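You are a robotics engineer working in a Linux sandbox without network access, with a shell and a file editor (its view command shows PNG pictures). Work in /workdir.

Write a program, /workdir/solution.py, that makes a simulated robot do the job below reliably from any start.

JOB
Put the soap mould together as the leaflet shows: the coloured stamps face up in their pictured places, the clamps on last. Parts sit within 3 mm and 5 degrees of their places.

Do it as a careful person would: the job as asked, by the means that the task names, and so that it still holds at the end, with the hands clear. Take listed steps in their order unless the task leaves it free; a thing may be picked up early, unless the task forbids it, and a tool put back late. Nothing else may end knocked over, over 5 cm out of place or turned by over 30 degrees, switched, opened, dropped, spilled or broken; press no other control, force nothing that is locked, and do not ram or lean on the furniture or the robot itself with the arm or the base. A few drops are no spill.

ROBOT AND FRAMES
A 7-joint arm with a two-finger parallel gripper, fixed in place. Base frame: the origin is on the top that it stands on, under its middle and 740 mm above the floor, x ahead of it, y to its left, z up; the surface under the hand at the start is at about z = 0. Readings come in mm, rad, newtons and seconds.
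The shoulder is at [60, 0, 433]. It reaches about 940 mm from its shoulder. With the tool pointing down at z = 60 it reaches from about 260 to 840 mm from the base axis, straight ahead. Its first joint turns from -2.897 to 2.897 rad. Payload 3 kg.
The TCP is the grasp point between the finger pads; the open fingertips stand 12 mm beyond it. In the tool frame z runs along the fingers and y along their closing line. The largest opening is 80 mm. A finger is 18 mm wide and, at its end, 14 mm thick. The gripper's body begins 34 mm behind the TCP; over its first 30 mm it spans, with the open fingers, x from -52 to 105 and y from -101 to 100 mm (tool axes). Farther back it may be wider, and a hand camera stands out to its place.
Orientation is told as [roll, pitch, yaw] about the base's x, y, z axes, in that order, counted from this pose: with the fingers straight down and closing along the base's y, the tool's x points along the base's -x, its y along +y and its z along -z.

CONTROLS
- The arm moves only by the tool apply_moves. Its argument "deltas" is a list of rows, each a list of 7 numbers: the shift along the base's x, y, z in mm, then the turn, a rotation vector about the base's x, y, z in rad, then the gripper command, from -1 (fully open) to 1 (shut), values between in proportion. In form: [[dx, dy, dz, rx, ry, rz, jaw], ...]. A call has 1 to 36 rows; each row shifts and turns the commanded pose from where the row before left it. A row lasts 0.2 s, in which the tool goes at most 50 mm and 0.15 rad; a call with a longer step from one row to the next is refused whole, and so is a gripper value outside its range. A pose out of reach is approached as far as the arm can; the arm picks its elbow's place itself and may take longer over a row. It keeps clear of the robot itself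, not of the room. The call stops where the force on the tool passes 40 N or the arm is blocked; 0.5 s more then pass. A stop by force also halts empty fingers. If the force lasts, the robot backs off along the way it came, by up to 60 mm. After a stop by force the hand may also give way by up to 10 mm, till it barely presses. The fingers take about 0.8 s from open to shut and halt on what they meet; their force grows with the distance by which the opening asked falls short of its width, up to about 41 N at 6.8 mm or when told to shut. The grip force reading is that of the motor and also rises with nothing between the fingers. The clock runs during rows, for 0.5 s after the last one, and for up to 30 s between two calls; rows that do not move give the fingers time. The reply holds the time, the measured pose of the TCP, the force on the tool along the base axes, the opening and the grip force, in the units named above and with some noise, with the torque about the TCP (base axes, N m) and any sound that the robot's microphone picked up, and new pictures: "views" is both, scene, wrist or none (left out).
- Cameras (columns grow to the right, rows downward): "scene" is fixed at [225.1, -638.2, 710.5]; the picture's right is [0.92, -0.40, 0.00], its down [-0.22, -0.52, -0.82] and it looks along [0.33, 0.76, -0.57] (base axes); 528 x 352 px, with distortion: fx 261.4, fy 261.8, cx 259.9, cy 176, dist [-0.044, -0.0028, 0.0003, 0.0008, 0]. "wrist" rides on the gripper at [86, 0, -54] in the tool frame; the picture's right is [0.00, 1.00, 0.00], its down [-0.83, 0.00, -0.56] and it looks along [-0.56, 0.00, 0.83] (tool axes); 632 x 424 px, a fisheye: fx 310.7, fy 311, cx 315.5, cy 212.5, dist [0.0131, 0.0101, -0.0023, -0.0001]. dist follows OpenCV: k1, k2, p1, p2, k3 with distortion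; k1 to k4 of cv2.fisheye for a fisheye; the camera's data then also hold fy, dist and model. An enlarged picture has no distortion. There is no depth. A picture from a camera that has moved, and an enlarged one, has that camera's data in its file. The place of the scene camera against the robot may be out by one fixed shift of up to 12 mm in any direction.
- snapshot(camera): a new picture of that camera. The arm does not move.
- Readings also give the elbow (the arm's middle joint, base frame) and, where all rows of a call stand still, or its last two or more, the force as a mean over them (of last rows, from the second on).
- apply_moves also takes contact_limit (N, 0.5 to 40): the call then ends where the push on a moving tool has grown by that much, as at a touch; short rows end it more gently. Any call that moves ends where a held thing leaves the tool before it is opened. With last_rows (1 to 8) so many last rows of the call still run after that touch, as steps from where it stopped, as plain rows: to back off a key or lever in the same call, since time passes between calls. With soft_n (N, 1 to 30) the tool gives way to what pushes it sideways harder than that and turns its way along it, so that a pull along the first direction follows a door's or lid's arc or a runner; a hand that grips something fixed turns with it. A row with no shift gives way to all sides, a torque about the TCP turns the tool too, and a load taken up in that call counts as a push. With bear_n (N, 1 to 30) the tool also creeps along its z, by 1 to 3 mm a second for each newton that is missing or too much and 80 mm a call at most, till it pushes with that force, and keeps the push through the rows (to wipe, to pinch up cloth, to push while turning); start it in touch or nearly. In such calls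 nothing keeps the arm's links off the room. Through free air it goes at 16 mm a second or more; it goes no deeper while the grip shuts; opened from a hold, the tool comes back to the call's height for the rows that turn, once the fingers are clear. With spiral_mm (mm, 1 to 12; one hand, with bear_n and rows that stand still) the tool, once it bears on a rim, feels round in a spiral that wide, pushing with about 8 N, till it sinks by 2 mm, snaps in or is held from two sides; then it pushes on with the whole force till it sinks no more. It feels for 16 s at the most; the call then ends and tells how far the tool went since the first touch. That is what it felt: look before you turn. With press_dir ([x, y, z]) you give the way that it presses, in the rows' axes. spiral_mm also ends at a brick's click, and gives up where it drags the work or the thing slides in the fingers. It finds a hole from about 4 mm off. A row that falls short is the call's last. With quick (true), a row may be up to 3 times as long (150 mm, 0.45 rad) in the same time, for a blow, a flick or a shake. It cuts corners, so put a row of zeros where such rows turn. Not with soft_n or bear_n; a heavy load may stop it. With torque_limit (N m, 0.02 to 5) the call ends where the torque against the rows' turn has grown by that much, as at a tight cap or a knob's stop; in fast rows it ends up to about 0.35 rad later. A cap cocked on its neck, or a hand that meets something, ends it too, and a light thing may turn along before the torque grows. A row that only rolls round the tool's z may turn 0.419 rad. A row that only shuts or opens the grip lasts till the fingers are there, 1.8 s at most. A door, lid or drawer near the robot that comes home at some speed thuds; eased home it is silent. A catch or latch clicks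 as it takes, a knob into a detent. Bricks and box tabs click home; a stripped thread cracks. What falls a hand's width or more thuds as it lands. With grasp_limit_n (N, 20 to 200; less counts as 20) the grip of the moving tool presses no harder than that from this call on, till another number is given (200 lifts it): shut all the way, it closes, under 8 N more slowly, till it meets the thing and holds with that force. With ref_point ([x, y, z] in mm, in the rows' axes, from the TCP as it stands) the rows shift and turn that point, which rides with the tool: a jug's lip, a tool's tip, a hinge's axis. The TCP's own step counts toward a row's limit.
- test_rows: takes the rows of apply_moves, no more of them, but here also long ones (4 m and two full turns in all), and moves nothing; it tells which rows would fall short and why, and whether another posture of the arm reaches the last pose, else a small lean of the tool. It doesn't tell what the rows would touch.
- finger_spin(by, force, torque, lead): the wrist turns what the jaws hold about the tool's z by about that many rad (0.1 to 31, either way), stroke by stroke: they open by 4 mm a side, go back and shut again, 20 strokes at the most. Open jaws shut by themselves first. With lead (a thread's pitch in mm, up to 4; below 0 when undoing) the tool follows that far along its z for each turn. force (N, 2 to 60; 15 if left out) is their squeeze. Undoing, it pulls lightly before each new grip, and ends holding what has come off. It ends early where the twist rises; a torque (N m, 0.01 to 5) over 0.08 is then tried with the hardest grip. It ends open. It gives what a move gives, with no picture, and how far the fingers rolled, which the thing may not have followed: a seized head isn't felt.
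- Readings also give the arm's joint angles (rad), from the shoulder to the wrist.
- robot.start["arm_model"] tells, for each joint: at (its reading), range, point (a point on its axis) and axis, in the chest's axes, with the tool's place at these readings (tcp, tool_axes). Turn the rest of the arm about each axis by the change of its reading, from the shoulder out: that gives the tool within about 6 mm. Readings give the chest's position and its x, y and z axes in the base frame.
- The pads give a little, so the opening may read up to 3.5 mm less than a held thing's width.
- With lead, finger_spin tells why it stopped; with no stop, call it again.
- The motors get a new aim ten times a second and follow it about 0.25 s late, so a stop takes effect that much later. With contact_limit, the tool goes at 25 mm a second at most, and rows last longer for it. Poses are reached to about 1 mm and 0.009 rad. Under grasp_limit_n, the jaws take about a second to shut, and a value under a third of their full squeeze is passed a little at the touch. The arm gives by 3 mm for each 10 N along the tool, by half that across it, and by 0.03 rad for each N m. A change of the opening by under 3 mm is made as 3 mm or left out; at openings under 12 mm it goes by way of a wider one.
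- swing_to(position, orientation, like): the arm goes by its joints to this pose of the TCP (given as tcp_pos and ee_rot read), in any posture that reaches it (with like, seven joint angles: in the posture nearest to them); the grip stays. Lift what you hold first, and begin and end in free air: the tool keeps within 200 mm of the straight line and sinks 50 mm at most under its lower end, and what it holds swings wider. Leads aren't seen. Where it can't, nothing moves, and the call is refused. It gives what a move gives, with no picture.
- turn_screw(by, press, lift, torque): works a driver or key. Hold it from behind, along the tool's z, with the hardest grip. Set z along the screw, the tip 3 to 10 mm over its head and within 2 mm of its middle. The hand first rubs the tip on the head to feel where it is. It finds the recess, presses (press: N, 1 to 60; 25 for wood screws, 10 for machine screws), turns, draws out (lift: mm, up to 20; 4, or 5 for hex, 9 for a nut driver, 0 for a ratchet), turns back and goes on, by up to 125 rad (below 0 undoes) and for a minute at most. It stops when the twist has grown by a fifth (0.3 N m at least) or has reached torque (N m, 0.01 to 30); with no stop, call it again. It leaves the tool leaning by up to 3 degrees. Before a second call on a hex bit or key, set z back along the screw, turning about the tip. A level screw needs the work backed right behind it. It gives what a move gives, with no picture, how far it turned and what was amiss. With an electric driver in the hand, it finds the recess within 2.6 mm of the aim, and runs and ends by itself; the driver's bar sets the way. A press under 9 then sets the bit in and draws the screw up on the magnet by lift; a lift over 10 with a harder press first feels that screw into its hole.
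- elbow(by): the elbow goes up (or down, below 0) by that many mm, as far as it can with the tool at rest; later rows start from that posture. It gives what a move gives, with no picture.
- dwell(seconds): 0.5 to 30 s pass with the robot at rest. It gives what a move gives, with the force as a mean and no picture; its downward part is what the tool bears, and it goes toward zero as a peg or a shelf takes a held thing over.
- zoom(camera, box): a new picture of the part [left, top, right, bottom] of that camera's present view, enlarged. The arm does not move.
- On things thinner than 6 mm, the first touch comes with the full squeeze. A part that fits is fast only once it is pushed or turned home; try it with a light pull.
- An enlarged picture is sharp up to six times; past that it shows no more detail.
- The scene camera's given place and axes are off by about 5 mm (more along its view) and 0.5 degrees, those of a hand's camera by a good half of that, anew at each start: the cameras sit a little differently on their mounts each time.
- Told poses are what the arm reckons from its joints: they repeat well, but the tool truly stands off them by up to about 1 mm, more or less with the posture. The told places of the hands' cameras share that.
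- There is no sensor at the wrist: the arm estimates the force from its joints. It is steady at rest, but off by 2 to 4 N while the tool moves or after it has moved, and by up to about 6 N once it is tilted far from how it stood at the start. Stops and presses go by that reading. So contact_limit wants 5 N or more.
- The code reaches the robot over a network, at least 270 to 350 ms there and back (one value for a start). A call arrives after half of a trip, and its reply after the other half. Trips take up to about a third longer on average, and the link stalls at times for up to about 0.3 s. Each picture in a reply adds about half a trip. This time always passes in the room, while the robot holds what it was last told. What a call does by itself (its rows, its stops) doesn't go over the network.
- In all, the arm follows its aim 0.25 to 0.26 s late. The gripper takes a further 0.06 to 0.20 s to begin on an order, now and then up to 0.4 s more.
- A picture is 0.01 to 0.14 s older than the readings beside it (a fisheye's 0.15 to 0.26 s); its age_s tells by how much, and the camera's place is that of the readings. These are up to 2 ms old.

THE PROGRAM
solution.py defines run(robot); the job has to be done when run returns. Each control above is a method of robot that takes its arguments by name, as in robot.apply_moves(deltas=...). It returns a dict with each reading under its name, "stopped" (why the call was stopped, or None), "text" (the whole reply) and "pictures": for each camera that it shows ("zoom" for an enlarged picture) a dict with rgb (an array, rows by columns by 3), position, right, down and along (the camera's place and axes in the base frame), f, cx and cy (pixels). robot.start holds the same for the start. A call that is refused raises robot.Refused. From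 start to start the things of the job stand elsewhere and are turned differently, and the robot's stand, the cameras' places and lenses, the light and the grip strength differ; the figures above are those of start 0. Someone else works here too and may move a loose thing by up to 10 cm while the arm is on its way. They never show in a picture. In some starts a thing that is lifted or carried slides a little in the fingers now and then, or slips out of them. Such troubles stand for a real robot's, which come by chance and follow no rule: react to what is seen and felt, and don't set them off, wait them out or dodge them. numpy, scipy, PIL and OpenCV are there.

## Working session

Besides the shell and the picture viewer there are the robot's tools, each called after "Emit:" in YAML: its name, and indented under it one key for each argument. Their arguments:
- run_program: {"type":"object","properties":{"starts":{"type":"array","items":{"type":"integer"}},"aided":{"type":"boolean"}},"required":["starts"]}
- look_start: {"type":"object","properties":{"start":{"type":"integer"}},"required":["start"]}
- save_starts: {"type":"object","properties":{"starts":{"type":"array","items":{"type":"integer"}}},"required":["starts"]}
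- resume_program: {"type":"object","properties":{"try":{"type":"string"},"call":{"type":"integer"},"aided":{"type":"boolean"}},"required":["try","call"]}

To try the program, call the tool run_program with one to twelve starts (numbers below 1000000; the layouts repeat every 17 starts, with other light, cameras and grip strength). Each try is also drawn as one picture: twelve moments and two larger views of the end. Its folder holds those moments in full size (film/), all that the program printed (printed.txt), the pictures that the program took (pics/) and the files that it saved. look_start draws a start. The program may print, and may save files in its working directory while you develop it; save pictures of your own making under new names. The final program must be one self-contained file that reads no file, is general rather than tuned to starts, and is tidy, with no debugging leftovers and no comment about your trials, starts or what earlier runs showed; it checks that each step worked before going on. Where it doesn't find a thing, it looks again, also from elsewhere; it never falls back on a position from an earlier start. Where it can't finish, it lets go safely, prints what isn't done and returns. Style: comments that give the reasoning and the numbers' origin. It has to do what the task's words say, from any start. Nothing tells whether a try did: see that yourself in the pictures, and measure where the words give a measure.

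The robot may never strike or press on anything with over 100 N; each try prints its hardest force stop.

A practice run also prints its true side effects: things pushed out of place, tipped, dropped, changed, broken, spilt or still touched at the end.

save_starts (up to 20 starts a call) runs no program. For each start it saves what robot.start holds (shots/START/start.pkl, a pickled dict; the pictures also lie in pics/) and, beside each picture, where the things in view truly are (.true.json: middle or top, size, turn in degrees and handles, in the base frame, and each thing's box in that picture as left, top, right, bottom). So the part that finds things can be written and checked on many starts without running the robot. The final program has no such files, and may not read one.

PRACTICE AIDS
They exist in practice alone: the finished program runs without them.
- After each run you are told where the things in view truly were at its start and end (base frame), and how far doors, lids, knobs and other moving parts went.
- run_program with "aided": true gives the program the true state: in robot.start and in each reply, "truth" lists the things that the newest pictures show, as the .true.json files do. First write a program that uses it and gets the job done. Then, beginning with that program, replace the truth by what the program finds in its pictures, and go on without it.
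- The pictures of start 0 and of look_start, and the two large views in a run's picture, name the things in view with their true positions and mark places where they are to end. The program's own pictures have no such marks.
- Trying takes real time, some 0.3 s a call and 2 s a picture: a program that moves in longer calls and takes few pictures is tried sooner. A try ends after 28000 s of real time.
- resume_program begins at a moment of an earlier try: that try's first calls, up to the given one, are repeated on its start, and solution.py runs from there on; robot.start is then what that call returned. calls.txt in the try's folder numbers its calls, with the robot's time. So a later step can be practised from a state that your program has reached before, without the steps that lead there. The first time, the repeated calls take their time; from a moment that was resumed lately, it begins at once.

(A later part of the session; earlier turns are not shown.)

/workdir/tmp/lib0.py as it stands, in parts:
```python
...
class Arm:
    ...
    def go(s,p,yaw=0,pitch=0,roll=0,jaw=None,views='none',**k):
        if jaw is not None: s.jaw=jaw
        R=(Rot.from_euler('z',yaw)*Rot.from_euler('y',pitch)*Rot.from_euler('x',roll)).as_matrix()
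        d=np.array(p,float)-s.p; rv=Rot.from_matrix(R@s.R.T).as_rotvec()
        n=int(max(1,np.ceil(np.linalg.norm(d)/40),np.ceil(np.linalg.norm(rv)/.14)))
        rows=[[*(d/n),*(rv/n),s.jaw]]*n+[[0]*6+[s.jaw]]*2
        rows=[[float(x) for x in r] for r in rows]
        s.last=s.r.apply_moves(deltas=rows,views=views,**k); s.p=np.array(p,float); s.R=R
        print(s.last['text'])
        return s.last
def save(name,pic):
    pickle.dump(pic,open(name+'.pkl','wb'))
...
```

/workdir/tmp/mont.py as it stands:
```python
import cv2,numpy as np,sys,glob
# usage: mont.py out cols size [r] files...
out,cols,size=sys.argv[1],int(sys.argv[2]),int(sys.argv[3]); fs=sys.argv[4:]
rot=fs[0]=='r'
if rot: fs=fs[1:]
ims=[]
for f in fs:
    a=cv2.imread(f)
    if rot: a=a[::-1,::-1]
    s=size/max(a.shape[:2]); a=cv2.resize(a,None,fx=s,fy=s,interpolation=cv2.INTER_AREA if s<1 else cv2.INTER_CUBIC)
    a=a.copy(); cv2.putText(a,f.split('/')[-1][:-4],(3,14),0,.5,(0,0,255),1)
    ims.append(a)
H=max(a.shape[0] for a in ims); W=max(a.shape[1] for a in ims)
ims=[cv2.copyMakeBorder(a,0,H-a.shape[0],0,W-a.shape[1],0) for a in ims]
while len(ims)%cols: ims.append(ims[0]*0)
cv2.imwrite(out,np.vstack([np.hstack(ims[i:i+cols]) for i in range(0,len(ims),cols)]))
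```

View /workdir/tmp/a.png

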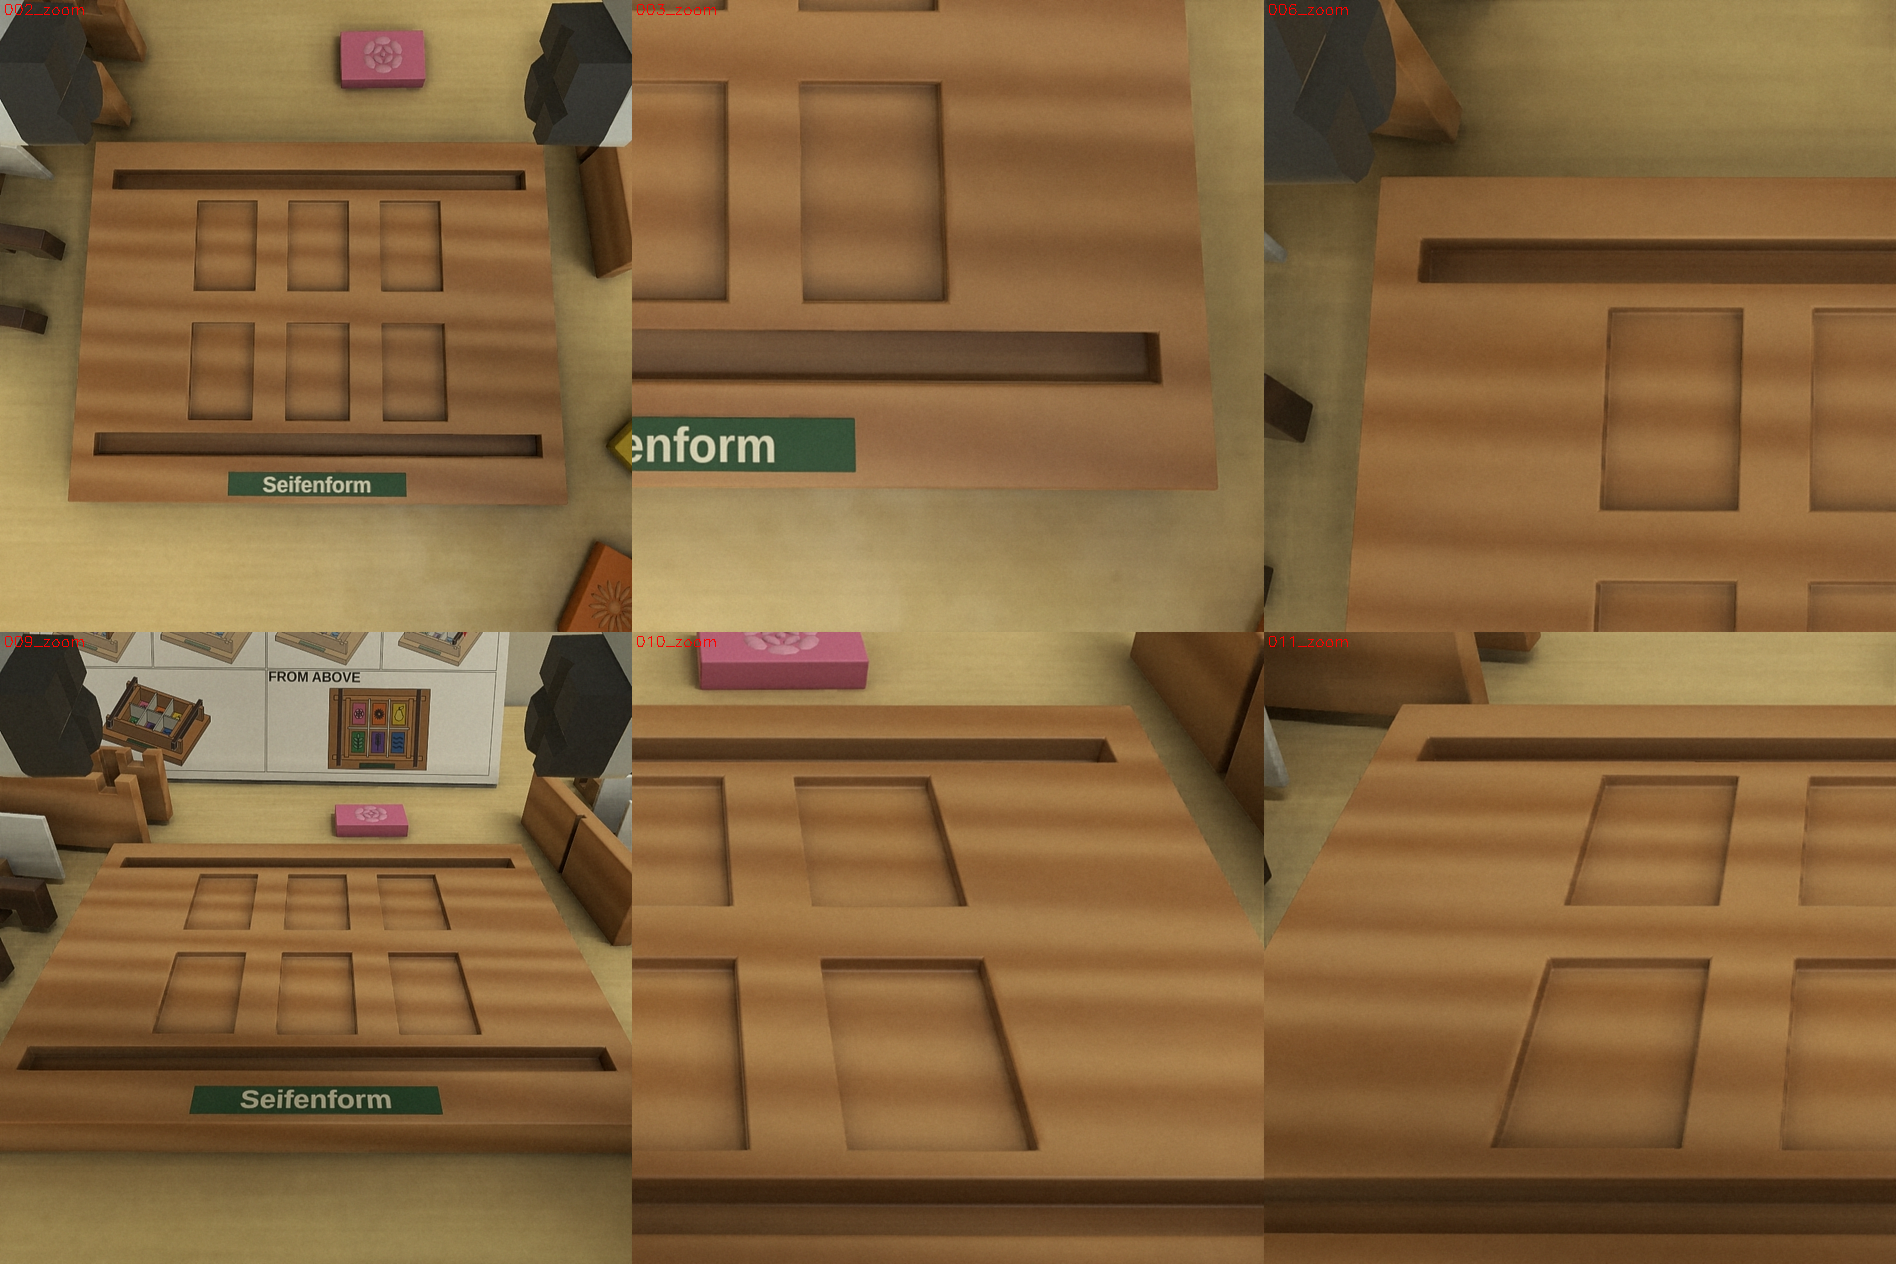

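```bash
cd /workdir; cat runs/004_start2/pics/002_zoom.json; echo; cat > tmp/cam.py <<'E'
import numpy as np, cv2, json
def load(path):
    path=path.replace('.png','')
    d=json.load(open(path+'.json')); d={k:(np.array(v) if isinstance(v,list) else v) for k,v in d.items()}
    d['rgb']=cv2.imread(path+'.png')[...,::-1].copy(); return d
def proj(d,P):
    R=np.array([d['right'],d['down'],d['along']]); Q=(np.asarray(P,float)-d['position'])@R.T
    x=Q[...,0]/Q[...,2]; y=Q[...,1]/Q[...,2]; m=d.get('model')
    if m=='fisheye':
        rr=np.hypot(Q[...,0],Q[...,1])+1e-12; t=np.arctan2(rr,Q[...,2]); k=d['dist']; t2=t*t
        td=t*(1+t2*(k[0]+t2*(k[1]+t2*(k[2]+t2*k[3])))); x=Q[...,0]/rr*td; y=Q[...,1]/rr*td
    elif m=='radial':
        k1,k2,p1,p2,k3=d['dist']; r2=x*x+y*y; s=1+r2*(k1+r2*(k2+r2*k3))
        x,y=x*s+2*p1*x*y+p2*(r2+2*x*x),y*s+p1*(r2+2*y*y)+2*p2*x*y
    return np.stack([d['f']*x+d['cx'],d.get('fy',d['f'])*y+d['cy']],-1)
def rect(d,o,ex,ey,xr,yr,res):
    xs=np.arange(xr[0],xr[1],res); ys=np.arange(yr[1],yr[0],-res)
    X,Y=np.meshgrid(xs,ys); P=np.array(o)+X[...,None]*np.array(ex)+Y[...,None]*np.array(ey)
    uv=proj(d,P).astype(np.float32)
    return cv2.remap(d['rgb'],uv[...,0],uv[...,1],cv2.INTER_CUBIC),xs,ys
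E
python3 - <<'E'
import sys; sys.path.insert(0,'tmp')
from cam import *
from scipy.signal import find_peaks
a=np.radians(-135); ex=[np.cos(a),np.sin(a),0]; ey=[-np.sin(a),np.cos(a),0]
for n in ['002','003','004','005','006']:
    d=load(f'runs/004_start2/pics/{n}_zoom')
    im,xs,ys=rect(d,[449,46,24],ex,ey,(-150,150),(-120,120),.1)
    g=cv2.GaussianBlur(im.astype(np.float32),(0,0),2)
    def edges(prof,c):
        e=np.linalg.norm(np.gradient(prof,axis=0),axis=1); p,_=find_peaks(e,height=.45,distance=6,prominence=.3)
        return ' '.join(f'{c[i]:.1f}{"+" if prof[min(i+2,len(c)-1)].sum()>prof[i-2].sum() else "-"}' for i in p)
    print(n)
    for y in (-73,-35,42,80):
        i=np.argmin(abs(ys-y)); print('  row y',y,edges(g[i-20:i+20].mean(0),xs))
    for x in (-54,54,-44,44):
        i=np.argmin(abs(xs-x)); print('  col x',x,edges(g[:,i-20:i+20].mean(1),ys))
E
```

```text
{"position": [407.9, 86.4, 349.3], "right": [0.7078, 0.7064, 0.0023], "down": [0.6954, -0.6973, 0.1737], "along": [0.1242, -0.1213, -0.9848], "f": 555.6, "cx": 314.6, "cy": 317.1, "age_s": 0.174}
002
  row y -73 -147.2- -145.6- -141.7- -139.9+ -135.8- -133.6+ -128.6+ -127.7- -126.0- -124.6+ -123.8- -123.1+ -120.6+ -118.6+ -115.8+ -99.7+ -96.2- -90.6+ -82.1+ -80.3- -76.9+ -69.0+ -64.3- -54.0+ -41.2- -40.1+ -30.4+ -28.8+ -24.4+ -2.3+ 2.5+ 5.4+ 6.2- 8.3- 15.8- 21.0- 36.8- 43.3+ 52.2+ 53.3- 64.6+ 66.4- 67.2+ 68.0- 70.0+ 71.0- 84.9+ 100.3- 103.3- 107.7- 109.5- 119.6- 121.0- 124.4- 125.5+ 126.6+ 128.3+ 129.2- 132.8+ 139.6+ 140.5- 141.6+ 145.0+ 147.9+ 149.5+
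  row y -35 -147.8- -145.3- -142.9- -141.5- -140.5+ -139.8- -139.1+ -126.9- -112.4- -105.9+ -104.9- -104.2+ -103.5- -102.3+ -100.4+ -97.2- -92.0+ -85.6+ -81.9- -80.8+ -77.2+ -75.6+ -74.5- -73.6+ -72.5- -70.7+ -68.9+ -48.0- -43.2- -40.0- -38.9+ -38.1- -37.0+ -36.2- -35.6+ -30.6+ -22.5- -20.2- -19.5+ -18.4- -17.6+ -17.0- -16.2+ -13.6+ -11.3+ -10.0+ 11.4- 14.2- 17.8- 19.0+ 19.9- 31.8- 36.4- 37.1+ 37.9- 39.0+ 40.1+ 51.2- 54.1+ 55.0- 64.6- 68.9- 71.4- 72.6+ 73.7- 75.4+ 76.9+ 81.5- 88.4- 90.4+ 95.4- 110.1+ 111.2- 131.7- 141.2+ 143.4+ 146.8+
  row y 42 -148.7+ -145.4- -142.6- -141.5+ -139.4+ -132.1+ -131.3- -126.3+ -119.9+ -112.7+ -111.5- -108.5- -107.6+ -103.7- -102.0+ -98.0+ -91.9+ -88.9- -77.3+ -75.6- -75.0+ -74.0- -72.9+ -71.8- -70.0+ -65.6+ -52.8+ -44.1- -41.9- -39.7- -37.9- -36.7+ -35.8- -29.8- -26.5+ -25.5- -21.4+ -19.7- -19.0+ -17.9- -17.0+ -15.7+ -11.7+ -10.4+ -5.0+ 12.1- 14.7- 17.4+ 18.2- 19.4+ 20.6- 23.8- 29.6- 31.6- 32.9+ 38.1- 38.9+ 41.5+ 43.5+ 46.1+ 49.1+ 50.1- 52.7+ 54.7- 61.4+ 63.1+ 64.1- 66.8- 69.0- 72.2- 74.1- 75.8+ 76.7- 84.2- 90.9+ 91.9- 98.2+ 104.8- 105.8+ 111.0- 112.6- 121.4- 127.4- 131.6+ 137.2- 141.8- 144.2+ 145.1- 149.3-
  row y 80 -148.2- -145.5- -143.5- -141.7- -140.2- -139.2+ -138.3- -127.9+ -127.0- -125.9+ -125.2- -124.1+ -123.2- -120.7+ -117.3+ -111.5- -102.5- -101.5+ -84.9- -83.1+ -79.4- -73.9+ -31.2+ -30.2- -24.9- -24.2+ -19.3- -18.0- -14.5+ -13.6- -11.2- -8.4+ -7.3- -5.6- -4.9+ -2.2- 0.6+ 5.0- 14.8+ 17.3- 18.0+ 19.0- 35.2+ 36.5- 51.9+ 56.9+ 61.9- 65.5- 66.7+ 67.5- 70.6+ 85.8- 90.4+ 91.5- 92.7+ 96.0+ 97.0- 102.5+ 103.4- 107.2+ 120.7- 122.9- 125.5- 126.3+ 127.6+ 129.3+ 130.5- 134.9- 139.3- 140.4+ 141.7- 142.5+ 143.1- 146.0- 146.9+ 148.0- 149.4-
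  col x -54 116.2- 113.2- 111.5+ 110.1- 109.3+ 106.8+ 98.6- 92.7+ 91.4- 89.4- 88.0+ 87.1- 85.8+ 83.7- 80.1+ 78.2+ 76.5+ 73.6+ 72.3+ 71.4- 69.9+ 68.8- 67.4+ 65.0+ 59.3- 57.3+ 54.6+ 52.1+ 50.0+ 45.8- 43.3- 39.5+ 37.5+ 35.1+ 25.3- 21.0- 19.4- 14.9- 14.0+ 12.7- 9.5- 6.3- 0.6+ -1.1+ -3.9+ -4.8- -5.9+ -6.7- -8.2+ -9.5- -11.1- -17.7+ -20.4+ -28.8- -30.3- -40.1+ -43.4+ -53.4- -55.2- -57.5- -61.2- -62.0+ -63.1- -68.0+ -69.2- -73.0- -75.6- -79.4- -82.1+ -89.2+ -93.0+ -95.2+ -96.3- -99.1- -103.1- -104.9- -107.6+ -110.2+ -114.3+ -115.7+ -119.1+
  col x 54 115.8- 112.1- 110.7+ 109.8- 108.9+ 103.8+ 102.2+ 95.9+ 92.3+ 91.0- 88.6- 87.5+ 86.3- 84.2- 79.2- 77.9+ 72.1+ 70.9- 69.5+ 68.5- 67.2+ 60.9- 59.1- 57.1- 55.8- 52.6+ 49.8+ 47.1+ 40.8- 39.1- 37.2- 32.4+ 30.6+ 26.5+ 25.5- 23.9+ 22.6+ 21.8- 17.4- 16.0- 14.6- 13.3+ 10.8- 4.2- 1.8- 0.1- -1.9- -4.2+ -5.4- -6.3+ -10.0+ -13.9- -17.0- -21.6+ -25.4+ -27.3+ -36.3- -39.5- -43.0+ -43.8- -47.6+ -49.2+ -54.5- -57.2- -58.8- -61.9- -62.9+ -63.9- -67.3- -69.8- -70.6+ -73.1+ -76.7- -78.3- -79.8- -80.9- -82.2+ -83.3+ -85.9- -88.6- -95.0+ -97.8+ -99.6+ -101.7+ -108.1- -111.8- -113.2+ -116.2+ -118.1+ -119.5+
  col x -44 115.5- 109.3+ 106.6+ 105.2+ 96.3+ 92.7+ 91.4- 89.4- 87.9+ 87.0- 85.7+ 84.1- 80.3+ 78.1+ 75.6+ 72.3+ 71.4- 69.9+ 68.8- 67.6- 66.1+ 62.5+ 60.5- 55.0+ 51.9+ 49.7+ 47.9- 43.4- 37.5+ 35.1+ 28.1- 25.0- 20.7- 16.9- 14.9- 14.0+ 12.7- 9.6- 6.5- 2.2+ -0.4+ -1.7+ -4.0+ -4.8- -6.0+ -6.7- -8.1+ -9.3- -10.9- -12.8- -16.0+ -19.1+ -20.6+ -23.7+ -29.2- -32.1- -33.8- -37.7+ -43.6+ -44.8+ -48.2+ -51.7+ -53.9- -56.0- -58.8- -61.2- -62.0+ -63.2- -68.1+ -69.1- -72.3- -75.1- -76.4- -78.0- -80.6- -82.3+ -87.3+ -90.8- -93.5+ -94.6- -97.6- -103.8+ -107.7+ -110.2+ -112.0+ -113.0- -118.3+
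  col x 44 115.3- 112.3- 109.8- 102.2+ 99.5+ 96.4+ 94.2+ 92.4+ 91.0- 88.6- 87.4+ 86.3- 84.3- 82.3- 77.9+ 75.3+ 73.3+ 72.1+ 70.9- 69.5+ 68.6- 66.4+ 61.1- 58.9- 51.8+ 49.7+ 47.6+ 44.5+ 43.7- 41.5- 38.7- 37.5- 33.0+ 30.1+ 28.5+ 16.1- 14.6- 13.4+ 12.5- 9.0- 6.9- 4.2- 2.1- 0.5- -3.6- -4.2+ -5.4- -6.3+ -7.2- -8.2+ -10.4+ -15.3- -18.0- -21.6+ -25.0+ -26.8+ -29.7+ -36.2- -39.5- -45.9+ -47.4+ -50.5+ -52.4+ -57.1- -59.5- -61.9- -62.8+ -63.9- -67.2- -68.6+ -69.8- -70.6+ -77.3- -79.6- -80.8- -82.2+ -83.6+ -85.4- -87.2- -88.8- -91.2- -92.1+ -94.7+ -95.6- -99.9+ -101.1- -104.4+ -106.6- -108.4- -110.2+ -113.6+ -115.3+ -116.8+ -119.2+
003
  row y -73 -6.2+ 4.9- 8.9+ 13.9- 14.6+ 23.7+ 24.4- 26.0- 28.4- 35.8+ 36.5- 44.0+ 46.4- 51.4- 53.6- 56.8- 69.7- 70.3+ 78.5- 83.7+ 90.9- 103.3- 106.0- 109.3- 112.6- 116.2- 117.9- 119.5- 121.0- 124.3- 125.3+ 127.1+ 128.2+ 136.7- 140.5- 141.9+ 144.9- 145.5+ 147.8+
  row y -35 -6.3+ -5.6- -3.3+ -2.7- 7.8+ 9.0- 13.2- 15.3- 16.6- 17.7- 18.9+ 25.7- 27.1+ 36.7+ 37.5- 38.9+ 39.9+ 42.2+ 43.9+ 50.0+ 51.4+ 52.2- 67.3- 69.8- 71.6- 73.4- 74.3+ 75.5+ 77.0+ 82.6- 87.4- 89.4- 98.3+ 120.7+ 125.6- 126.2+ 130.4+ 140.7+ 142.9+ 148.2+
  row y 42 
  row y 80 
  col x -54 
  col x 54 16.8+ 16.1- 13.5+ 2.4- 1.2- -0.3- -1.9- -3.0- -4.5+ -5.2- -6.1+ -6.8- -8.7+ -10.3+ -12.5- -13.4- -15.4- -17.2- -18.3- -25.0+ -26.6+ -27.8+ -29.9+ -30.8+ -34.8- -36.7- -39.4- -40.6- -42.1- -42.8+ -43.5- -45.0+ -48.0+ -49.6+ -52.0+ -55.1- -59.8- -60.7- -61.6- -62.2+ -63.0+ -67.0- -68.7+ -69.5- -70.3+ -75.2+ -76.7- -78.5- -80.2- -82.0+ -83.4+ -86.2- -88.8- -93.4+ -95.3+ -97.4+ -98.9+ -100.5+ -101.5+ -103.8+ -106.4+ -107.6- -108.3+ -110.0+ -112.0- -115.5+ -117.0+ -118.2+ -119.6+
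  col x -44 
  col x 44 16.8+ 16.1- 13.6+ 12.6+ 1.9- 0.8- -0.8- -4.4+ -5.1- -6.0+ -6.6- -8.6+ -10.2+ -12.6- -13.7- -15.5- -16.7- -19.6- -22.9+ -27.1+ -28.2+ -37.7- -39.4- -40.7- -41.9+ -43.7+ -44.8+ -46.8+ -48.8+ -50.0+ -51.4+ -53.3- -55.1- -58.4- -59.9- -61.6- -62.2+ -62.9+ -64.4- -67.1- -68.7+ -69.4- -70.1+ -72.3+ -74.9+ -76.7- -80.1- -81.9+ -83.3+ -85.1- -87.3- -88.8- -91.1- -97.1+ -104.3+ -106.2+ -107.6- -108.2+ -109.1+ -110.4+ -111.7+ -114.6- -115.2+ -116.2+ -118.7+
004
  row y -73 
  row y -35 
  row y 42 -6.4+ -1.7+ 2.0- 10.5- 12.1- 14.1- 16.9- 18.2- 19.5+ 20.4- 21.0+ 22.7+ 25.2+ 32.1- 33.5- 37.5+ 38.2- 40.0+ 44.6+ 46.5+ 52.8- 57.5+ 58.8- 59.9- 69.4- 72.9- 73.9- 74.7+ 75.7+ 77.6+ 78.3- 79.7- 83.9- 101.9- 103.4- 105.1- 110.3- 128.5- 133.2- 138.0- 141.4+ 143.5- 145.5- 146.7- 147.9- 149.4-
  row y 80 -6.5+ -5.8- 6.2- 6.8+ 9.0+ 11.6- 16.7- 20.3+ 20.9- 24.6- 25.3+ 56.6- 57.3+ 59.5- 60.1+ 68.9- 74.7- 78.1+ 79.4- 80.2+ 89.8+ 91.0+ 101.4- 102.1+ 105.4- 112.5- 118.0- 123.5- 125.5- 126.3+ 128.2+ 129.3+ 133.5- 134.1+ 134.9- 141.6- 144.5- 147.1- 149.6-
  col x -54 
  col x 54 119.3- 117.0- 115.4- 114.2+ 109.7- 109.0+ 101.1+ 98.2+ 95.4+ 92.1+ 91.2- 89.6- 88.5- 87.6+ 87.0- 86.4+ 85.3- 83.4- 81.0- 79.9- 78.0+ 75.1+ 74.0+ 71.9+ 71.1- 69.6+ 68.8- 67.4+ 66.0+ 62.2- 60.3- 59.0- 57.2- 52.8+ 51.3+ 49.3+ 46.6+ 41.7- 39.0- 37.1- 32.9+ 31.3+ 29.4+ 27.2+ 26.2+ 23.8- 22.3+ 21.2- 20.0- 18.9- 16.2- 14.3- 13.5+ 7.0- 4.6- 2.8- 0.0- -4.5+ -5.2- -6.2+ -6.9- -8.8+ -14.2- -15.4- -16.5- -18.4-
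  col x -44 
  col x 44 119.4- 115.1- 114.3+ 112.1- 111.2- 109.7- 106.1+ 102.7+ 101.8+ 99.6+ 97.9+ 95.2+ 93.9+ 92.1+ 91.2- 88.8- 87.7+ 87.0- 86.4+ 85.6- 84.2- 83.4- 81.7- 80.6- 78.0+ 75.3+ 74.3+ 73.2+ 71.9+ 71.1- 69.6+ 68.8- 67.7+ 65.9+ 61.8- 60.9- 58.0- 56.0- 54.8+ 51.8+ 50.3+ 44.8+ 43.1- 41.9- 40.5- 38.2- 35.9- 35.2+ 32.7+ 29.7+ 26.3+ 23.1+ 22.5- 21.1- 18.9- 17.7- 16.0- 15.0- 13.5+ 9.8- 8.8+ 7.4- 5.5- 3.1- 1.6- -1.1- -2.5+ -4.5+ -5.2- -6.2+ -6.8- -8.6+ -12.2- -13.9- -15.4- -18.4-
005
  row y -73 -146.2- -144.4- -142.3- -139.9+ -138.2+ -137.3- -136.7+ -133.2+ -132.3- -128.4+ -127.7- -124.6+ -124.0- -122.9+ -121.7+ -118.7+ -115.6+ -114.5+ -111.4+ -103.7- -102.8+ -83.7- -82.3+ -73.7+ -70.1+ -66.6+ -65.3- -48.8- -44.4+ -43.7- -42.9+ -37.6+ -33.6+ -23.4+ -18.6+ -8.2- -4.4- 3.9+ 4.6-
  row y -35 -147.8- -144.1- -141.7+ -140.1- -130.2- -126.3+ -123.9+ -112.8+ -111.0- -102.9+ -97.2- -95.0+ -90.9+ -87.8- -86.0+ -80.9+ -76.3+ -75.4+ -74.7- -73.5+ -72.8- -72.1+ -70.6+ -68.4+ -65.2+ -61.1+ -60.5- -56.0+ -54.3+ -53.7- -45.2- -42.9- -40.3- -39.4- -38.0- -37.2+ -29.7+ -25.0+ -22.7- -20.3- -19.3+ -18.6- -17.8+ -16.6+ -15.2+ -13.6+ -12.6+ -10.2+ -9.1+ 4.1+ 4.7-
  row y 42 
  row y 80 
  col x -54 17.0+ 16.4- 15.1- 14.1+ 11.8- 8.9- 7.2- 5.8- 2.0+ 0.9+ -1.7+ -4.1+ -4.8- -5.7+ -6.4- -8.4+ -9.4- -10.7- -12.4- -13.7+ -14.6+ -16.0+ -18.0+ -20.2+ -23.9+ -29.0- -30.4- -31.6- -32.5- -34.9- -35.6+ -40.6+ -42.1+ -44.1+ -47.8+ -51.9- -53.7- -54.8- -55.8- -57.3- -58.7- -61.1- -61.9+ -65.7+ -68.3+ -69.0- -70.4+ -71.5- -72.9- -74.5- -75.5- -79.6- -81.3+ -82.4+ -87.3+ -89.1+ -90.4+ -92.6+ -94.0+ -95.1+ -95.7- -98.1- -99.3+ -99.9- -103.0- -105.7- -106.6+ -107.5+ -109.0+ -110.6+ -111.8+ -113.8+ -115.7+ -119.2+
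  col x 54 
  col x -44 17.0+ 16.4- 15.3- 14.0+ 10.8- 9.5- 8.3- 7.1- 5.9- 1.0+ -0.4+ -4.2+ -4.9- -5.8+ -6.8+ -8.5+ -9.4- -11.3- -15.6+ -16.4+ -17.5+ -19.4+ -20.8+ -22.8+ -23.7+ -27.1- -29.0- -31.1- -32.7- -38.1+ -42.7+ -44.3+ -46.0+ -54.9- -56.2- -58.7- -61.1- -62.0+ -64.3- -65.3- -66.4+ -68.4+ -69.1- -70.6+ -71.6- -72.9- -74.4- -75.6- -79.6- -81.4+ -82.8+ -89.0+ -90.5- -92.2+ -94.2- -94.9+ -103.7+ -106.8+ -107.6+ -109.0+ -110.6+ -116.1+ -118.4+ -119.5+
  col x 44 
006
  row y -73 
  row y -35 
  row y 42 -149.1+ -147.8- -146.3- -143.5- -139.4+ -132.6+ -131.6+ -125.4- -121.6+ -112.5+ -111.3+ -105.1- -98.8+ -88.5+ -85.6- -78.9- -78.1+ -74.9+ -74.2- -73.1+ -72.5- -71.4+ -69.7+ -68.6+ -53.8+ -45.8- -44.5- -41.3- -38.6- -37.6- -36.9+ -33.2- -26.8- -25.7+ -18.1- -17.4+ -16.8- -16.0+ -14.6+ -13.7+ -12.8+ -11.6+ -4.6- 2.6+ 4.4+ 5.0-
  row y 80 -147.9- -145.5- -144.0- -142.1- -139.2+ -130.2+ -128.3+ -127.1- -123.9+ -123.2- -121.5+ -118.5+ -115.9+ -113.3+ -110.5+ -109.1- -106.7+ -105.4- -104.6+ -96.7+ -92.5+ -89.6- -84.2+ -70.6+ -65.9+ -62.1+ -58.2+ -48.1- -45.7- -40.4+ -26.3- -25.6+ -19.9- -13.5+ -12.8- -7.4- -6.0- -2.0- 0.1- 5.2-
  col x -54 118.4- 116.3- 114.5+ 110.1- 107.9+ 106.4+ 103.9+ 102.1+ 98.9+ 98.2- 96.2- 93.6+ 92.5+ 91.5- 88.1+ 87.4- 86.8+ 85.5- 84.7+ 84.0- 83.1+ 78.4+ 75.4+ 72.8+ 71.5- 70.1+ 69.3- 67.9+ 65.6+ 59.1- 55.2+ 53.5+ 51.0+ 49.7+ 49.0- 46.8- 45.1- 42.4- 41.2- 39.1+ 36.7+ 35.7+ 34.3+ 33.1+ 31.5+ 30.0- 28.4- 25.8- 24.9- 21.8- 20.2- 17.3- 15.5- 14.1+ 10.8- 9.6- 7.8- 5.5- 1.9+ -0.1+ -0.9+ -4.0+ -4.8- -5.6+ -6.3- -8.6+ -10.1- -12.7- -15.3+ -16.5+ -17.7+ -18.3-
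  col x 54 
  col x -44 119.7- 116.5- 115.5- 112.5+ 110.1- 109.5+ 107.4+ 105.8+ 103.7+ 101.1+ 99.8+ 99.0- 96.0+ 92.5+ 91.5- 88.9- 88.1+ 86.9+ 85.5- 84.7+ 84.0- 83.0+ 81.1+ 78.3+ 75.8+ 74.7+ 72.9+ 71.4- 70.0+ 69.3- 68.2+ 63.1- 62.5+ 60.8- 59.1- 55.3+ 53.3+ 51.5+ 50.3+ 48.6+ 46.7- 45.5- 43.2- 40.9- 37.8+ 36.8+ 35.2+ 33.8+ 30.6+ 25.8- 20.0- 18.0- 16.7- 15.3- 14.1+ 10.9- 8.9- 6.1- 3.6- 1.1+ -0.8+ -4.1+ -4.8- -5.7+ -6.3- -8.5+ -9.3- -10.9- -13.1- -15.8+ -17.1+ -18.4-
  col x 44 
```

```bash
cd /workdir; cat tmp/lib0.py | sed "s/print(s.last\['text'\])/print(s.last['stopped'],s.last['tcp_pos'],s.last['ee_rot'])/" > solution.py; cat >> solution.py <<'E'
def run(robot):
    a=Arm(robot); D=np.radians
    robot.zoom(camera='scene',box=[160,90,340,230])
    robot.zoom(camera='scene',box=[330,0,440,90])
    a.go([330,100,250],0)
    robot.zoom(camera='scene',box=[280,40,440,200])
    for tgt in ([175,43,12],[230,43,12],[260,43,12],[890,-194,50]):
        d=np.array(tgt)-a.p
        r=robot.test_rows(deltas=[[float(d[0]),float(d[1]),0,0,0,0,-1],[0,0,float(d[2]),0,0,0,-1]])
        print({k:v for k,v in r.items() if k not in('truth',)})
    a.go([330,100,250],D(-150),views='wrist')
    a.go([330,100,250],D(-60))
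    a.go([400,100,150],D(0))
    # small corrections
    for d in ([.3,0,0],[.3,0,0],[-.3,0,0],[0,.3,0],[0,.3,0],[0,-.3,0],[0,0,0],[0,0,-10],[0,0,-10],[0,0,20]):
        a.go(a.p+d,0); print(a.p,a.last['ft_force'],a.last['mean force'])
    for y in (.003,.006,.003,0):
        a.go(a.p,y)
    print(a.last['text'])
E
```

```text
(no output)
```

Emit:
run_program:
  starts: [3]

```text
start 3: the program ran to its end; ended at 36 s after 25 calls; force stops 0; side effects: none; picture: runs/005_start3/film.png
truly, at the start (base frame, mm): pink soap stamp middle [257.0, -184.0, 6.0], turned -4.0 degrees; orange soap stamp middle [175.0, 43.0, 6.0], turned 176.0 degrees; yellow soap stamp middle [177.0, -99.0, 6.0], turned 85.0 degrees; green soap stamp middle [371.0, -175.0, 6.0], turned -42.0 degrees; purple soap stamp middle [581.0, 15.0, 6.0], turned 99.0 degrees; blue soap stamp middle [270.0, -64.0, 6.0], turned -78.0 degrees; dark mould clamp middle [-6.0, 369.0, 14.0], turned -1.0 degrees; dark mould clamp middle [248.0, 567.0, 20.0], turned -90.0 degrees; long divider middle [296.0, 567.0, 29.0], turned -90.0 degrees; mould side middle [344.0, 566.0, 33.0], turned -90.0 degrees; mould side middle [392.0, 566.0, 33.0], turned 90.0 degrees; short divider middle [350.0, -35.0, 29.0], turned -90.0 degrees; short divider middle [392.0, -35.0, 29.0], turned -90.0 degrees; mould end middle [454.0, 236.0, 23.0], turned -69.0 degrees; mould end middle [549.0, -125.0, 6.0], turned -2.0 degrees; slotted rest middle [296.0, 567.0, 10.0], turned -90.0 degrees
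truly, at the end (base frame, mm): pink soap stamp middle [257.0, -184.0, 6.0], turned -4.0 degrees; orange soap stamp middle [175.0, 43.0, 6.0], turned 176.0 degrees; yellow soap stamp middle [177.0, -99.0, 6.0], turned 85.0 degrees; green soap stamp middle [371.0, -175.0, 6.0], turned -42.0 degrees; purple soap stamp middle [581.0, 15.0, 6.0], turned 99.0 degrees; blue soap stamp middle [270.0, -64.0, 6.0], turned -78.0 degrees; dark mould clamp middle [-6.0, 369.0, 14.0], turned -1.0 degrees; dark mould clamp middle [248.0, 567.0, 20.0], turned -90.0 degrees; long divider middle [296.0, 567.0, 29.0], turned -90.0 degrees; mould side middle [344.0, 566.0, 33.0], turned -90.0 degrees; mould side middle [392.0, 566.0, 33.0], turned 90.0 degrees; short divider middle [350.0, -35.0, 29.0], turned -90.0 degrees; short divider middle [392.0, -35.0, 29.0], turned -90.0 degrees; mould end middle [454.0, 236.0, 23.0], turned -69.0 degrees; mould end middle [549.0, -125.0, 6.0], turned -2.0 degrees; slotted rest middle [413.0, -35.0, 10.0], turned -90.0 degrees
 arm would meet the robot's body; short by 78.0 mm and 0.0 rad; another posture of the arm reaches the last pose)", 'would fall short': "row 1, 2 (row 1: the arm would meet the robot's body; short by 78.0 mm and 0.0 rad; another posture of the arm reaches the last pose)", 'pictures': {}}
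{'stopped': None, 'text': 'would fall short: row 1, 2 (row 1: the arm is stretched; short by 48.0 mm and 0.0 rad; no clear posture reaches the last pose from here)', 'would fall short': 'row 1, 2 (row 1: the arm is stretched; short by 48.0 mm and 0.0 rad; no clear posture reaches the last pose from here)', 'pictures': {}}
None [331.2, 100.5, 249.9] [-0.003, 0.002, -1.311]
None [331.1, 100.7, 249.9] [-0.003, 0.002, 0.267]
None [401.9, 100.8, 150.1] [-0.003, -0.002, 1.311]
None [401.8, 100.8, 150.1] [-0.003, -0.002, 1.309]
[400.3 100.  150. ] [1.9, 1.5, -2.3] [1.93, 1.5, -2.33]
None [401.8, 100.8, 150.1] [-0.003, -0.002, 1.309]
[400.6 100.  150. ] [1.9, 1.5, -2.3] [1.93, 1.5, -2.34]
None [401.8, 100.8, 150.1] [-0.003, -0.002, 1.309]
[400.3 100.  150. ] [1.9, 1.5, -2.4] [1.92, 1.49, -2.34]
None [401.8, 100.8, 150.1] [-0.003, -0.002, 1.309]
[400.3 100.3 150. ] [2.0, 1.5, -2.4] [1.95, 1.49, -2.34]
None [402.6, 101.1, 150.0] [-0.003, -0.002, 1.309]
[400.3 100.6 150. ] [1.6, 0.9, -2.5] [1.65, 0.99, -2.49]
None [402.6, 101.1, 150.0] [-0.003, -0.002, 1.309]
[400.3 100.3 150. ] [1.6, 0.9, -2.4] [1.63, 0.93, -2.47]
None [402.6, 101.1, 150.0] [-0.003, -0.002, 1.309]
[400.3 100.3 150. ] [1.6, 0.9, -2.4] [1.63, 0.91, -2.46]
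None [401.7, 100.7, 140.1] [-0.003, -0.002, 1.311]
[400.3 100.3 140. ] [1.1, 1.2, -1.7] [1.12, 1.21, -1.92]
None [402.7, 101.0, 130.0] [-0.003, -0.002, 1.309]
[400.3 100.3 130. ] [1.3, 1.1, -2.0] [1.33, 1.07, -2.16]
None [402.1, 101.0, 149.9] [-0.003, -0.002, 1.309]
[400.3 100.3 150. ] [1.3, -0.8, -2.3] [1.29, -0.64, -1.95]
None [402.2, 101.0, 149.9] [-0.003, -0.002, 1.309]
None [402.2, 101.0, 149.9] [-0.003, -0.002, 1.318]
None [402.2, 101.0, 149.9] [-0.003, -0.002, 1.318]
None [402.2, 101.0, 149.8] [-0.003, -0.002, 1.309]
t: 35.5
tcp_pos: [402.2, 101.0, 149.8]
ee_rot: [-0.003, -0.002, 1.309]
ft_force: [1.0, -0.8, -2.0]
mean force: [0.91, -0.81, -1.97]
wrist_torque: [0.12, 0.08, -0.02]
width: 80.1
gripper_force: 0.1
joint angles: [2.143, -0.475, -2.128, 2.717, -1.22, 0.424, -0.161]
elbow: [218.0, -116.1, 694.0]
joints allow a turn about the tool's z of: [2.618, -3.491]
chest position: [0.1, 0.0, 433.0]
chest axes: [[1.0, 0.0, 0.0], [0.0, 1.0, 0.0], [0.0, 0.0, 1.0]]
```

```bash
cd /workdir; head -6 runs/005_start3/printed.txt | cut -c1-330;  P=runs/005_start3/pics; python3 tmp/mont.py tmp/a.png 3 600 $P/*zoom.png
```

```text
None [329.3, 100.7, 250.0] [0.0, 0.0, 0.0]
{'stopped': None, 'text': "would fall short: row 1, 2 (row 1: the arm would meet the robot's body; short by 154.0 mm and 0.0 rad; no clear posture reaches the last pose from here)", 'would fall short': "row 1, 2 (row 1: the arm would meet the robot's body; short by 154.0 mm and 0.0 rad; no clear posture reaches the last pose fro
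{'stopped': None, 'text': "would fall short: row 1, 2 (row 1: the arm would meet the robot's body; short by 103.0 mm and 0.0 rad; no clear posture reaches the last pose from here; it does with the tool turned by [-0.367, 0.367, 0.0] rad about the base axes)", 'would fall short': "row 1, 2 (row 1: the arm would meet the robot's b
{'stopped': None, 'text': "would fall short: row 1, 2 (row 1: the arm would meet the robot's body; short by 78.0 mm and 0.0 rad; another posture of the arm reaches the last pose)", 'would fall short': "row 1, 2 (row 1: the arm would meet the robot's body; short by 78.0 mm and 0.0 rad; another posture of the arm reaches the last 
{'stopped': None, 'text': 'would fall short: row 1, 2 (row 1: the arm is stretched; short by 48.0 mm and 0.0 rad; no clear posture reaches the last pose from here)', 'would fall short': 'row 1, 2 (row 1: the arm is stretched; short by 48.0 mm and 0.0 rad; no clear posture reaches the last pose from here)', 'pictures': {}}
None [331.2, 100.5, 249.9] [-0.003, 0.002, -1.311]
```

View /workdir/tmp/a.png

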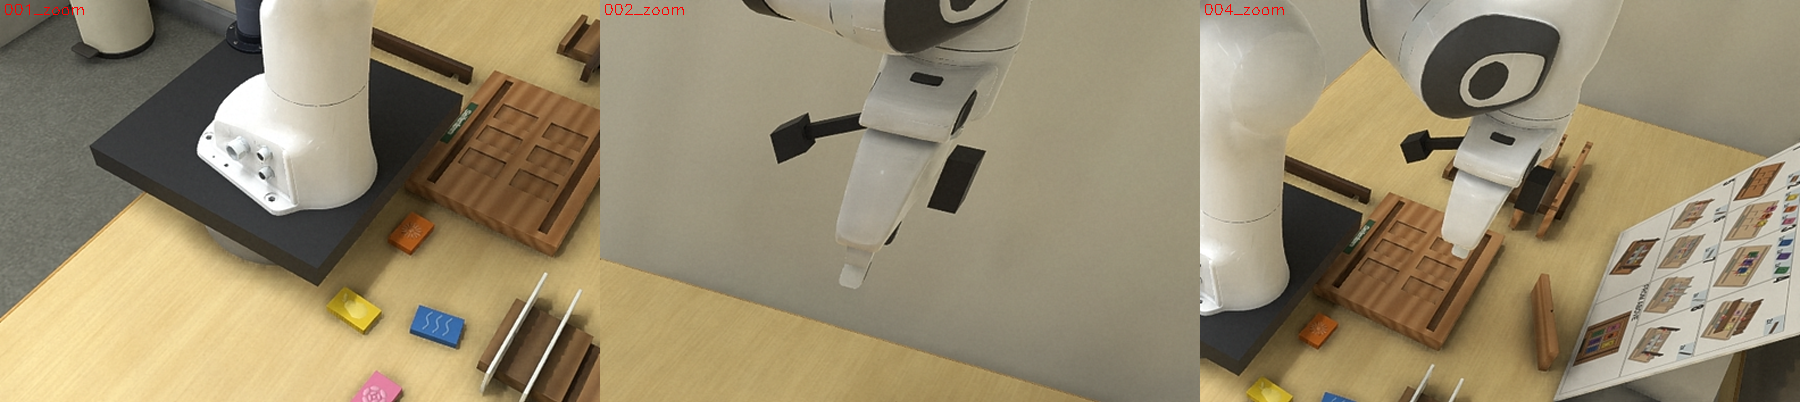

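```bash
cd /workdir; cat tmp/lib0.py | sed "s/print(s.last\['text'\])/pass/" > solution.py; cat >> solution.py <<'E'
def run(robot):
    a=Arm(robot); D=np.radians
    a.go([450,50,150],0)
    def st(d,n=1,rest=1,**k):
        r=robot.apply_moves(deltas=[[float(x)/n for x in d]+[-1]]*n+[[0]*6+[-1]]*rest,**k); return r
    def seq(name,d,N):
        out=[]
        for i in range(N):
            r=st(d); out.append(r['tcp_pos']+[round(np.degrees(x),1) for x in r['ee_rot']])
        o=np.array(out); print(name); 
        for k in range(6): print('   ',' '.join(f'{x:.1f}' for x in o[:,k]-o[0,k]))
    seq('x+.2',[.2,0,0,0,0,0],16)
    seq('y+.2',[0,.2,0,0,0,0],16)
    seq('yaw+.1deg',[0,0,0,0,0,D(.1)],16)
    seq('z-1',[0,0,-1,0,0,0],16)
    rng=np.random.default_rng(0)
    for amp,n in((3,1),(3,4),(20,2)):
        out=[]
        for i in range(8):
            d=np.r_[rng.normal(size=3)*amp,rng.normal(size=3)*amp*.005]
            d[3:5]=0
            st(d,n); r=st(-d,n); out.append(r['tcp_pos']+[round(np.degrees(x),1) for x in r['ee_rot']])
        o=np.array(out); print('return',amp,n,o.mean(0).round(2),o.std(0).round(2))
    # hand profile close to the scene camera
    a.p=np.array(r['tcp_pos']); 
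    c=robot.start['pictures']['scene']['position']
    tgt=c+np.array([-0.0548,0.4639,-0.8842])*380+[60,0,0]
    for yaw in (0,-90):
        r=a.go(tgt,D(yaw),0,D(55) if yaw==0 else 0,views='scene') if yaw==0 else a.go(tgt,D(yaw),D(-55),views='scene')
        print(r['tcp_pos'],r['ee_rot'],r['stopped'])
        save(f'h{yaw}',r)
        robot.zoom(camera='scene',box=[200,60,400,260])
E
```

```text
(no output)
```

Emit:
run_program:
  starts: [2]
  aided: true

```text
start 2: the program ran to its end; ended at 162 s after 117 calls; force stops 0; side effects: none; picture: runs/006_start2/film.png
truly, at the start (base frame, mm): pink soap stamp middle [544.0, -109.0, 6.0], turned 136.0 degrees; orange soap stamp middle [213.0, 45.0, 6.0], turned -164.0 degrees; yellow soap stamp middle [251.0, -49.0, 6.0], turned -2.0 degrees; green soap stamp middle [280.0, -192.0, 6.0], turned 48.0 degrees; purple soap stamp middle [259.0, -367.0, 6.0], turned -166.0 degrees; blue soap stamp middle [197.0, -147.0, 6.0], turned -147.0 degrees; dark mould clamp middle [648.0, 232.0, 20.0], turned -144.0 degrees; dark mould clamp middle [676.0, 193.0, 20.0], turned -144.0 degrees; long divider middle [705.0, 155.0, 29.0], turned -144.0 degrees; mould side middle [733.0, 116.0, 33.0], turned -144.0 degrees; mould side middle [762.0, 78.0, 33.0], turned 36.0 degrees; short divider middle [329.0, -237.0, 29.0], turned -135.0 degrees; short divider middle [359.0, -267.0, 29.0], turned -135.0 degrees; mould end middle [398.0, -154.0, 23.0], turned -41.0 degrees; mould end middle [472.0, -436.0, 23.0], turned -31.0 degrees; soap mould base middle [449.0, 46.0, 12.0], turned -135.0 degrees
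truly, at the end (base frame, mm): pink soap stamp middle [544.0, -109.0, 6.0], turned 136.0 degrees; yellow soap stamp middle [251.0, -49.0, 6.0], turned -2.0 degrees; green soap stamp middle [280.0, -192.0, 6.0], turned 48.0 degrees; purple soap stamp middle [259.0, -367.0, 6.0], turned -166.0 degrees; blue soap stamp middle [197.0, -147.0, 6.0], turned -147.0 degrees; dark mould clamp middle [648.0, 232.0, 20.0], turned -144.0 degrees; dark mould clamp middle [676.0, 193.0, 20.0], turned -144.0 degrees; long divider middle [705.0, 155.0, 29.0], turned -144.0 degrees; mould side middle [733.0, 116.0, 33.0], turned -144.0 degrees; mould side middle [762.0, 78.0, 33.0], turned 36.0 degrees; short divider middle [329.0, -237.0, 29.0], turned -135.0 degrees; short divider middle [359.0, -267.0, 29.0], turned -135.0 degrees; mould end middle [398.0, -154.0, 23.0], turned -41.0 degrees; mould end middle [472.0, -436.0, 23.0], turned -31.0 degrees; slotted rest middle [373.0, -281.0, 10.0], turned -135.0 degrees
x+.2
    0.0 0.0 0.0 1.1 1.1 1.1 1.1 1.1 2.0 2.0 1.9 1.9 2.0 3.1 3.1 3.1
    0.0 0.0 0.0 0.2 0.2 0.2 0.2 0.2 0.4 0.4 0.4 0.4 0.4 0.3 0.3 0.3
    0.0 0.0 0.0 0.0 0.0 0.0 0.0 0.0 0.0 0.0 0.0 0.0 0.0 -0.2 -0.1 -0.1
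    0.0 0.0 0.0 0.0 0.0 0.0 0.0 0.0 0.0 0.0 0.0 0.0 0.0 0.0 0.0 0.0
    0.0 0.0 0.0 0.0 0.0 0.0 0.0 0.0 0.0 0.0 0.0 0.0 0.0 0.0 0.0 0.0
    0.0 0.0 0.0 0.0 0.0 0.0 0.0 0.0 0.0 0.0 0.0 0.0 0.0 0.0 0.0 0.0
y+.2
    0.0 0.0 0.0 0.0 0.0 -0.2 -0.2 -0.2 -0.2 -0.2 -0.3 -0.3 -0.3 -0.3 -0.3 -0.6
    0.0 0.0 0.0 0.0 0.0 1.3 1.2 1.2 1.2 1.2 2.3 2.2 2.2 2.2 2.2 3.2
    0.0 0.0 0.0 0.0 0.0 -0.1 -0.1 -0.1 -0.1 -0.1 0.0 0.0 0.0 0.0 0.0 0.4
    0.0 0.0 0.0 0.0 0.0 0.0 0.0 0.0 0.0 0.0 0.0 0.0 0.0 0.0 0.0 0.0
    0.0 0.0 0.0 0.0 0.0 0.0 0.0 0.0 0.0 0.0 0.0 0.0 0.0 0.0 0.0 0.0
    0.0 0.0 0.0 0.0 0.0 0.0 0.0 0.0 0.0 0.0 0.0 0.0 0.0 0.0 0.0 0.0
yaw+.1deg
    0.0 0.0 0.0 0.0 0.0 0.0 0.0 0.0 0.0 0.0 0.0 0.0 0.0 0.0 0.0 0.0
    0.0 0.0 0.0 0.0 0.1 0.1 0.0 0.0 0.1 0.1 0.1 0.1 0.1 0.1 0.1 0.1
    0.0 0.0 0.0 -0.1 -0.1 -0.1 -0.1 -0.1 -0.1 -0.1 -0.1 -0.1 -0.1 -0.2 -0.1 -0.2
    0.0 0.0 0.0 0.0 0.0 0.0 0.0 0.0 0.0 0.0 0.0 0.0 0.0 0.0 0.0 0.0
    0.0 0.0 0.0 0.0 0.0 0.0 0.0 0.0 0.0 0.0 0.0 0.0 0.0 0.0 0.0 0.0
    0.0 0.0 0.0 0.5 0.5 0.5 0.5 0.5 1.0 1.0 1.0 1.0 1.0 1.5 1.5 1.5
z-1
    0.0 -0.1 0.0 0.0 0.0 -0.1 0.0 -0.1 0.4 0.1 0.2 0.2 0.3 0.0 0.2 0.1
    0.0 -0.1 -0.2 -0.1 -0.1 0.0 -0.1 -0.2 0.0 -0.4 -0.4 -0.2 -0.3 0.1 -0.2 -0.3
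    0.0 -0.9 -1.9 -3.0 -4.1 -5.3 -6.2 -7.1 -8.0 -9.0 -10.0 -11.0 -12.1 -13.0 -14.4 -15.3
    0.0 0.0 0.0 0.0 0.0 0.0 0.0 0.0 0.0 0.0 0.0 0.0 0.0 0.0 0.0 0.0
    0.0 0.0 0.0 0.0 0.0 0.0 0.0 0.0 0.0 0.0 0.0 0.0 0.0 0.0 0.0 0.0
    0.0 0.0 0.0 0.0 0.0 0.0 0.0 0.0 0.0 0.0 0.0 0.0 0.0 0.0 0.0 0.0
return 3 1 [453.35  53.25 133.52   0.     0.     1.55] [0.23 0.13 0.16 0.   0.   0.1 ]
return 3 4 [ 4.5340e+02  5.3540e+01  1.3371e+02  0.0000e+00 -4.0000e-02  1.6600e+00] [0.2  0.18 0.28 0.   0.05 0.05]
return 20 2 [ 4.5319e+02  5.3210e+01  1.3386e+02  0.0000e+00 -1.0000e-01  1.6400e+00] [0.23 0.13 0.29 0.05 0.11 0.1 ]
[258.3, -315.9, 370.6] [0.954, -0.023, 0.012] None
[258.4, -315.7, 370.1] [-0.045, -0.96, -1.518] None
```

```bash
cd /workdir; ls runs/006_start2 runs/006_start2/pics; P=runs/006_start2/pics; python3 tmp/mont.py tmp/a.png 2 600 $P/*zoom.png
```

```text
runs/006_start2:
calls.txt
film
film.png
h-90.pkl
h0.pkl
pics
printed.txt
solution.py

runs/006_start2/pics:
000_scene.json
000_scene.png
000_wrist.json
000_wrist.png
137_scene.json
137_scene.png
138_zoom.json
138_zoom.png
139_scene.json
139_scene.png
140_zoom.json
140_zoom.png
```

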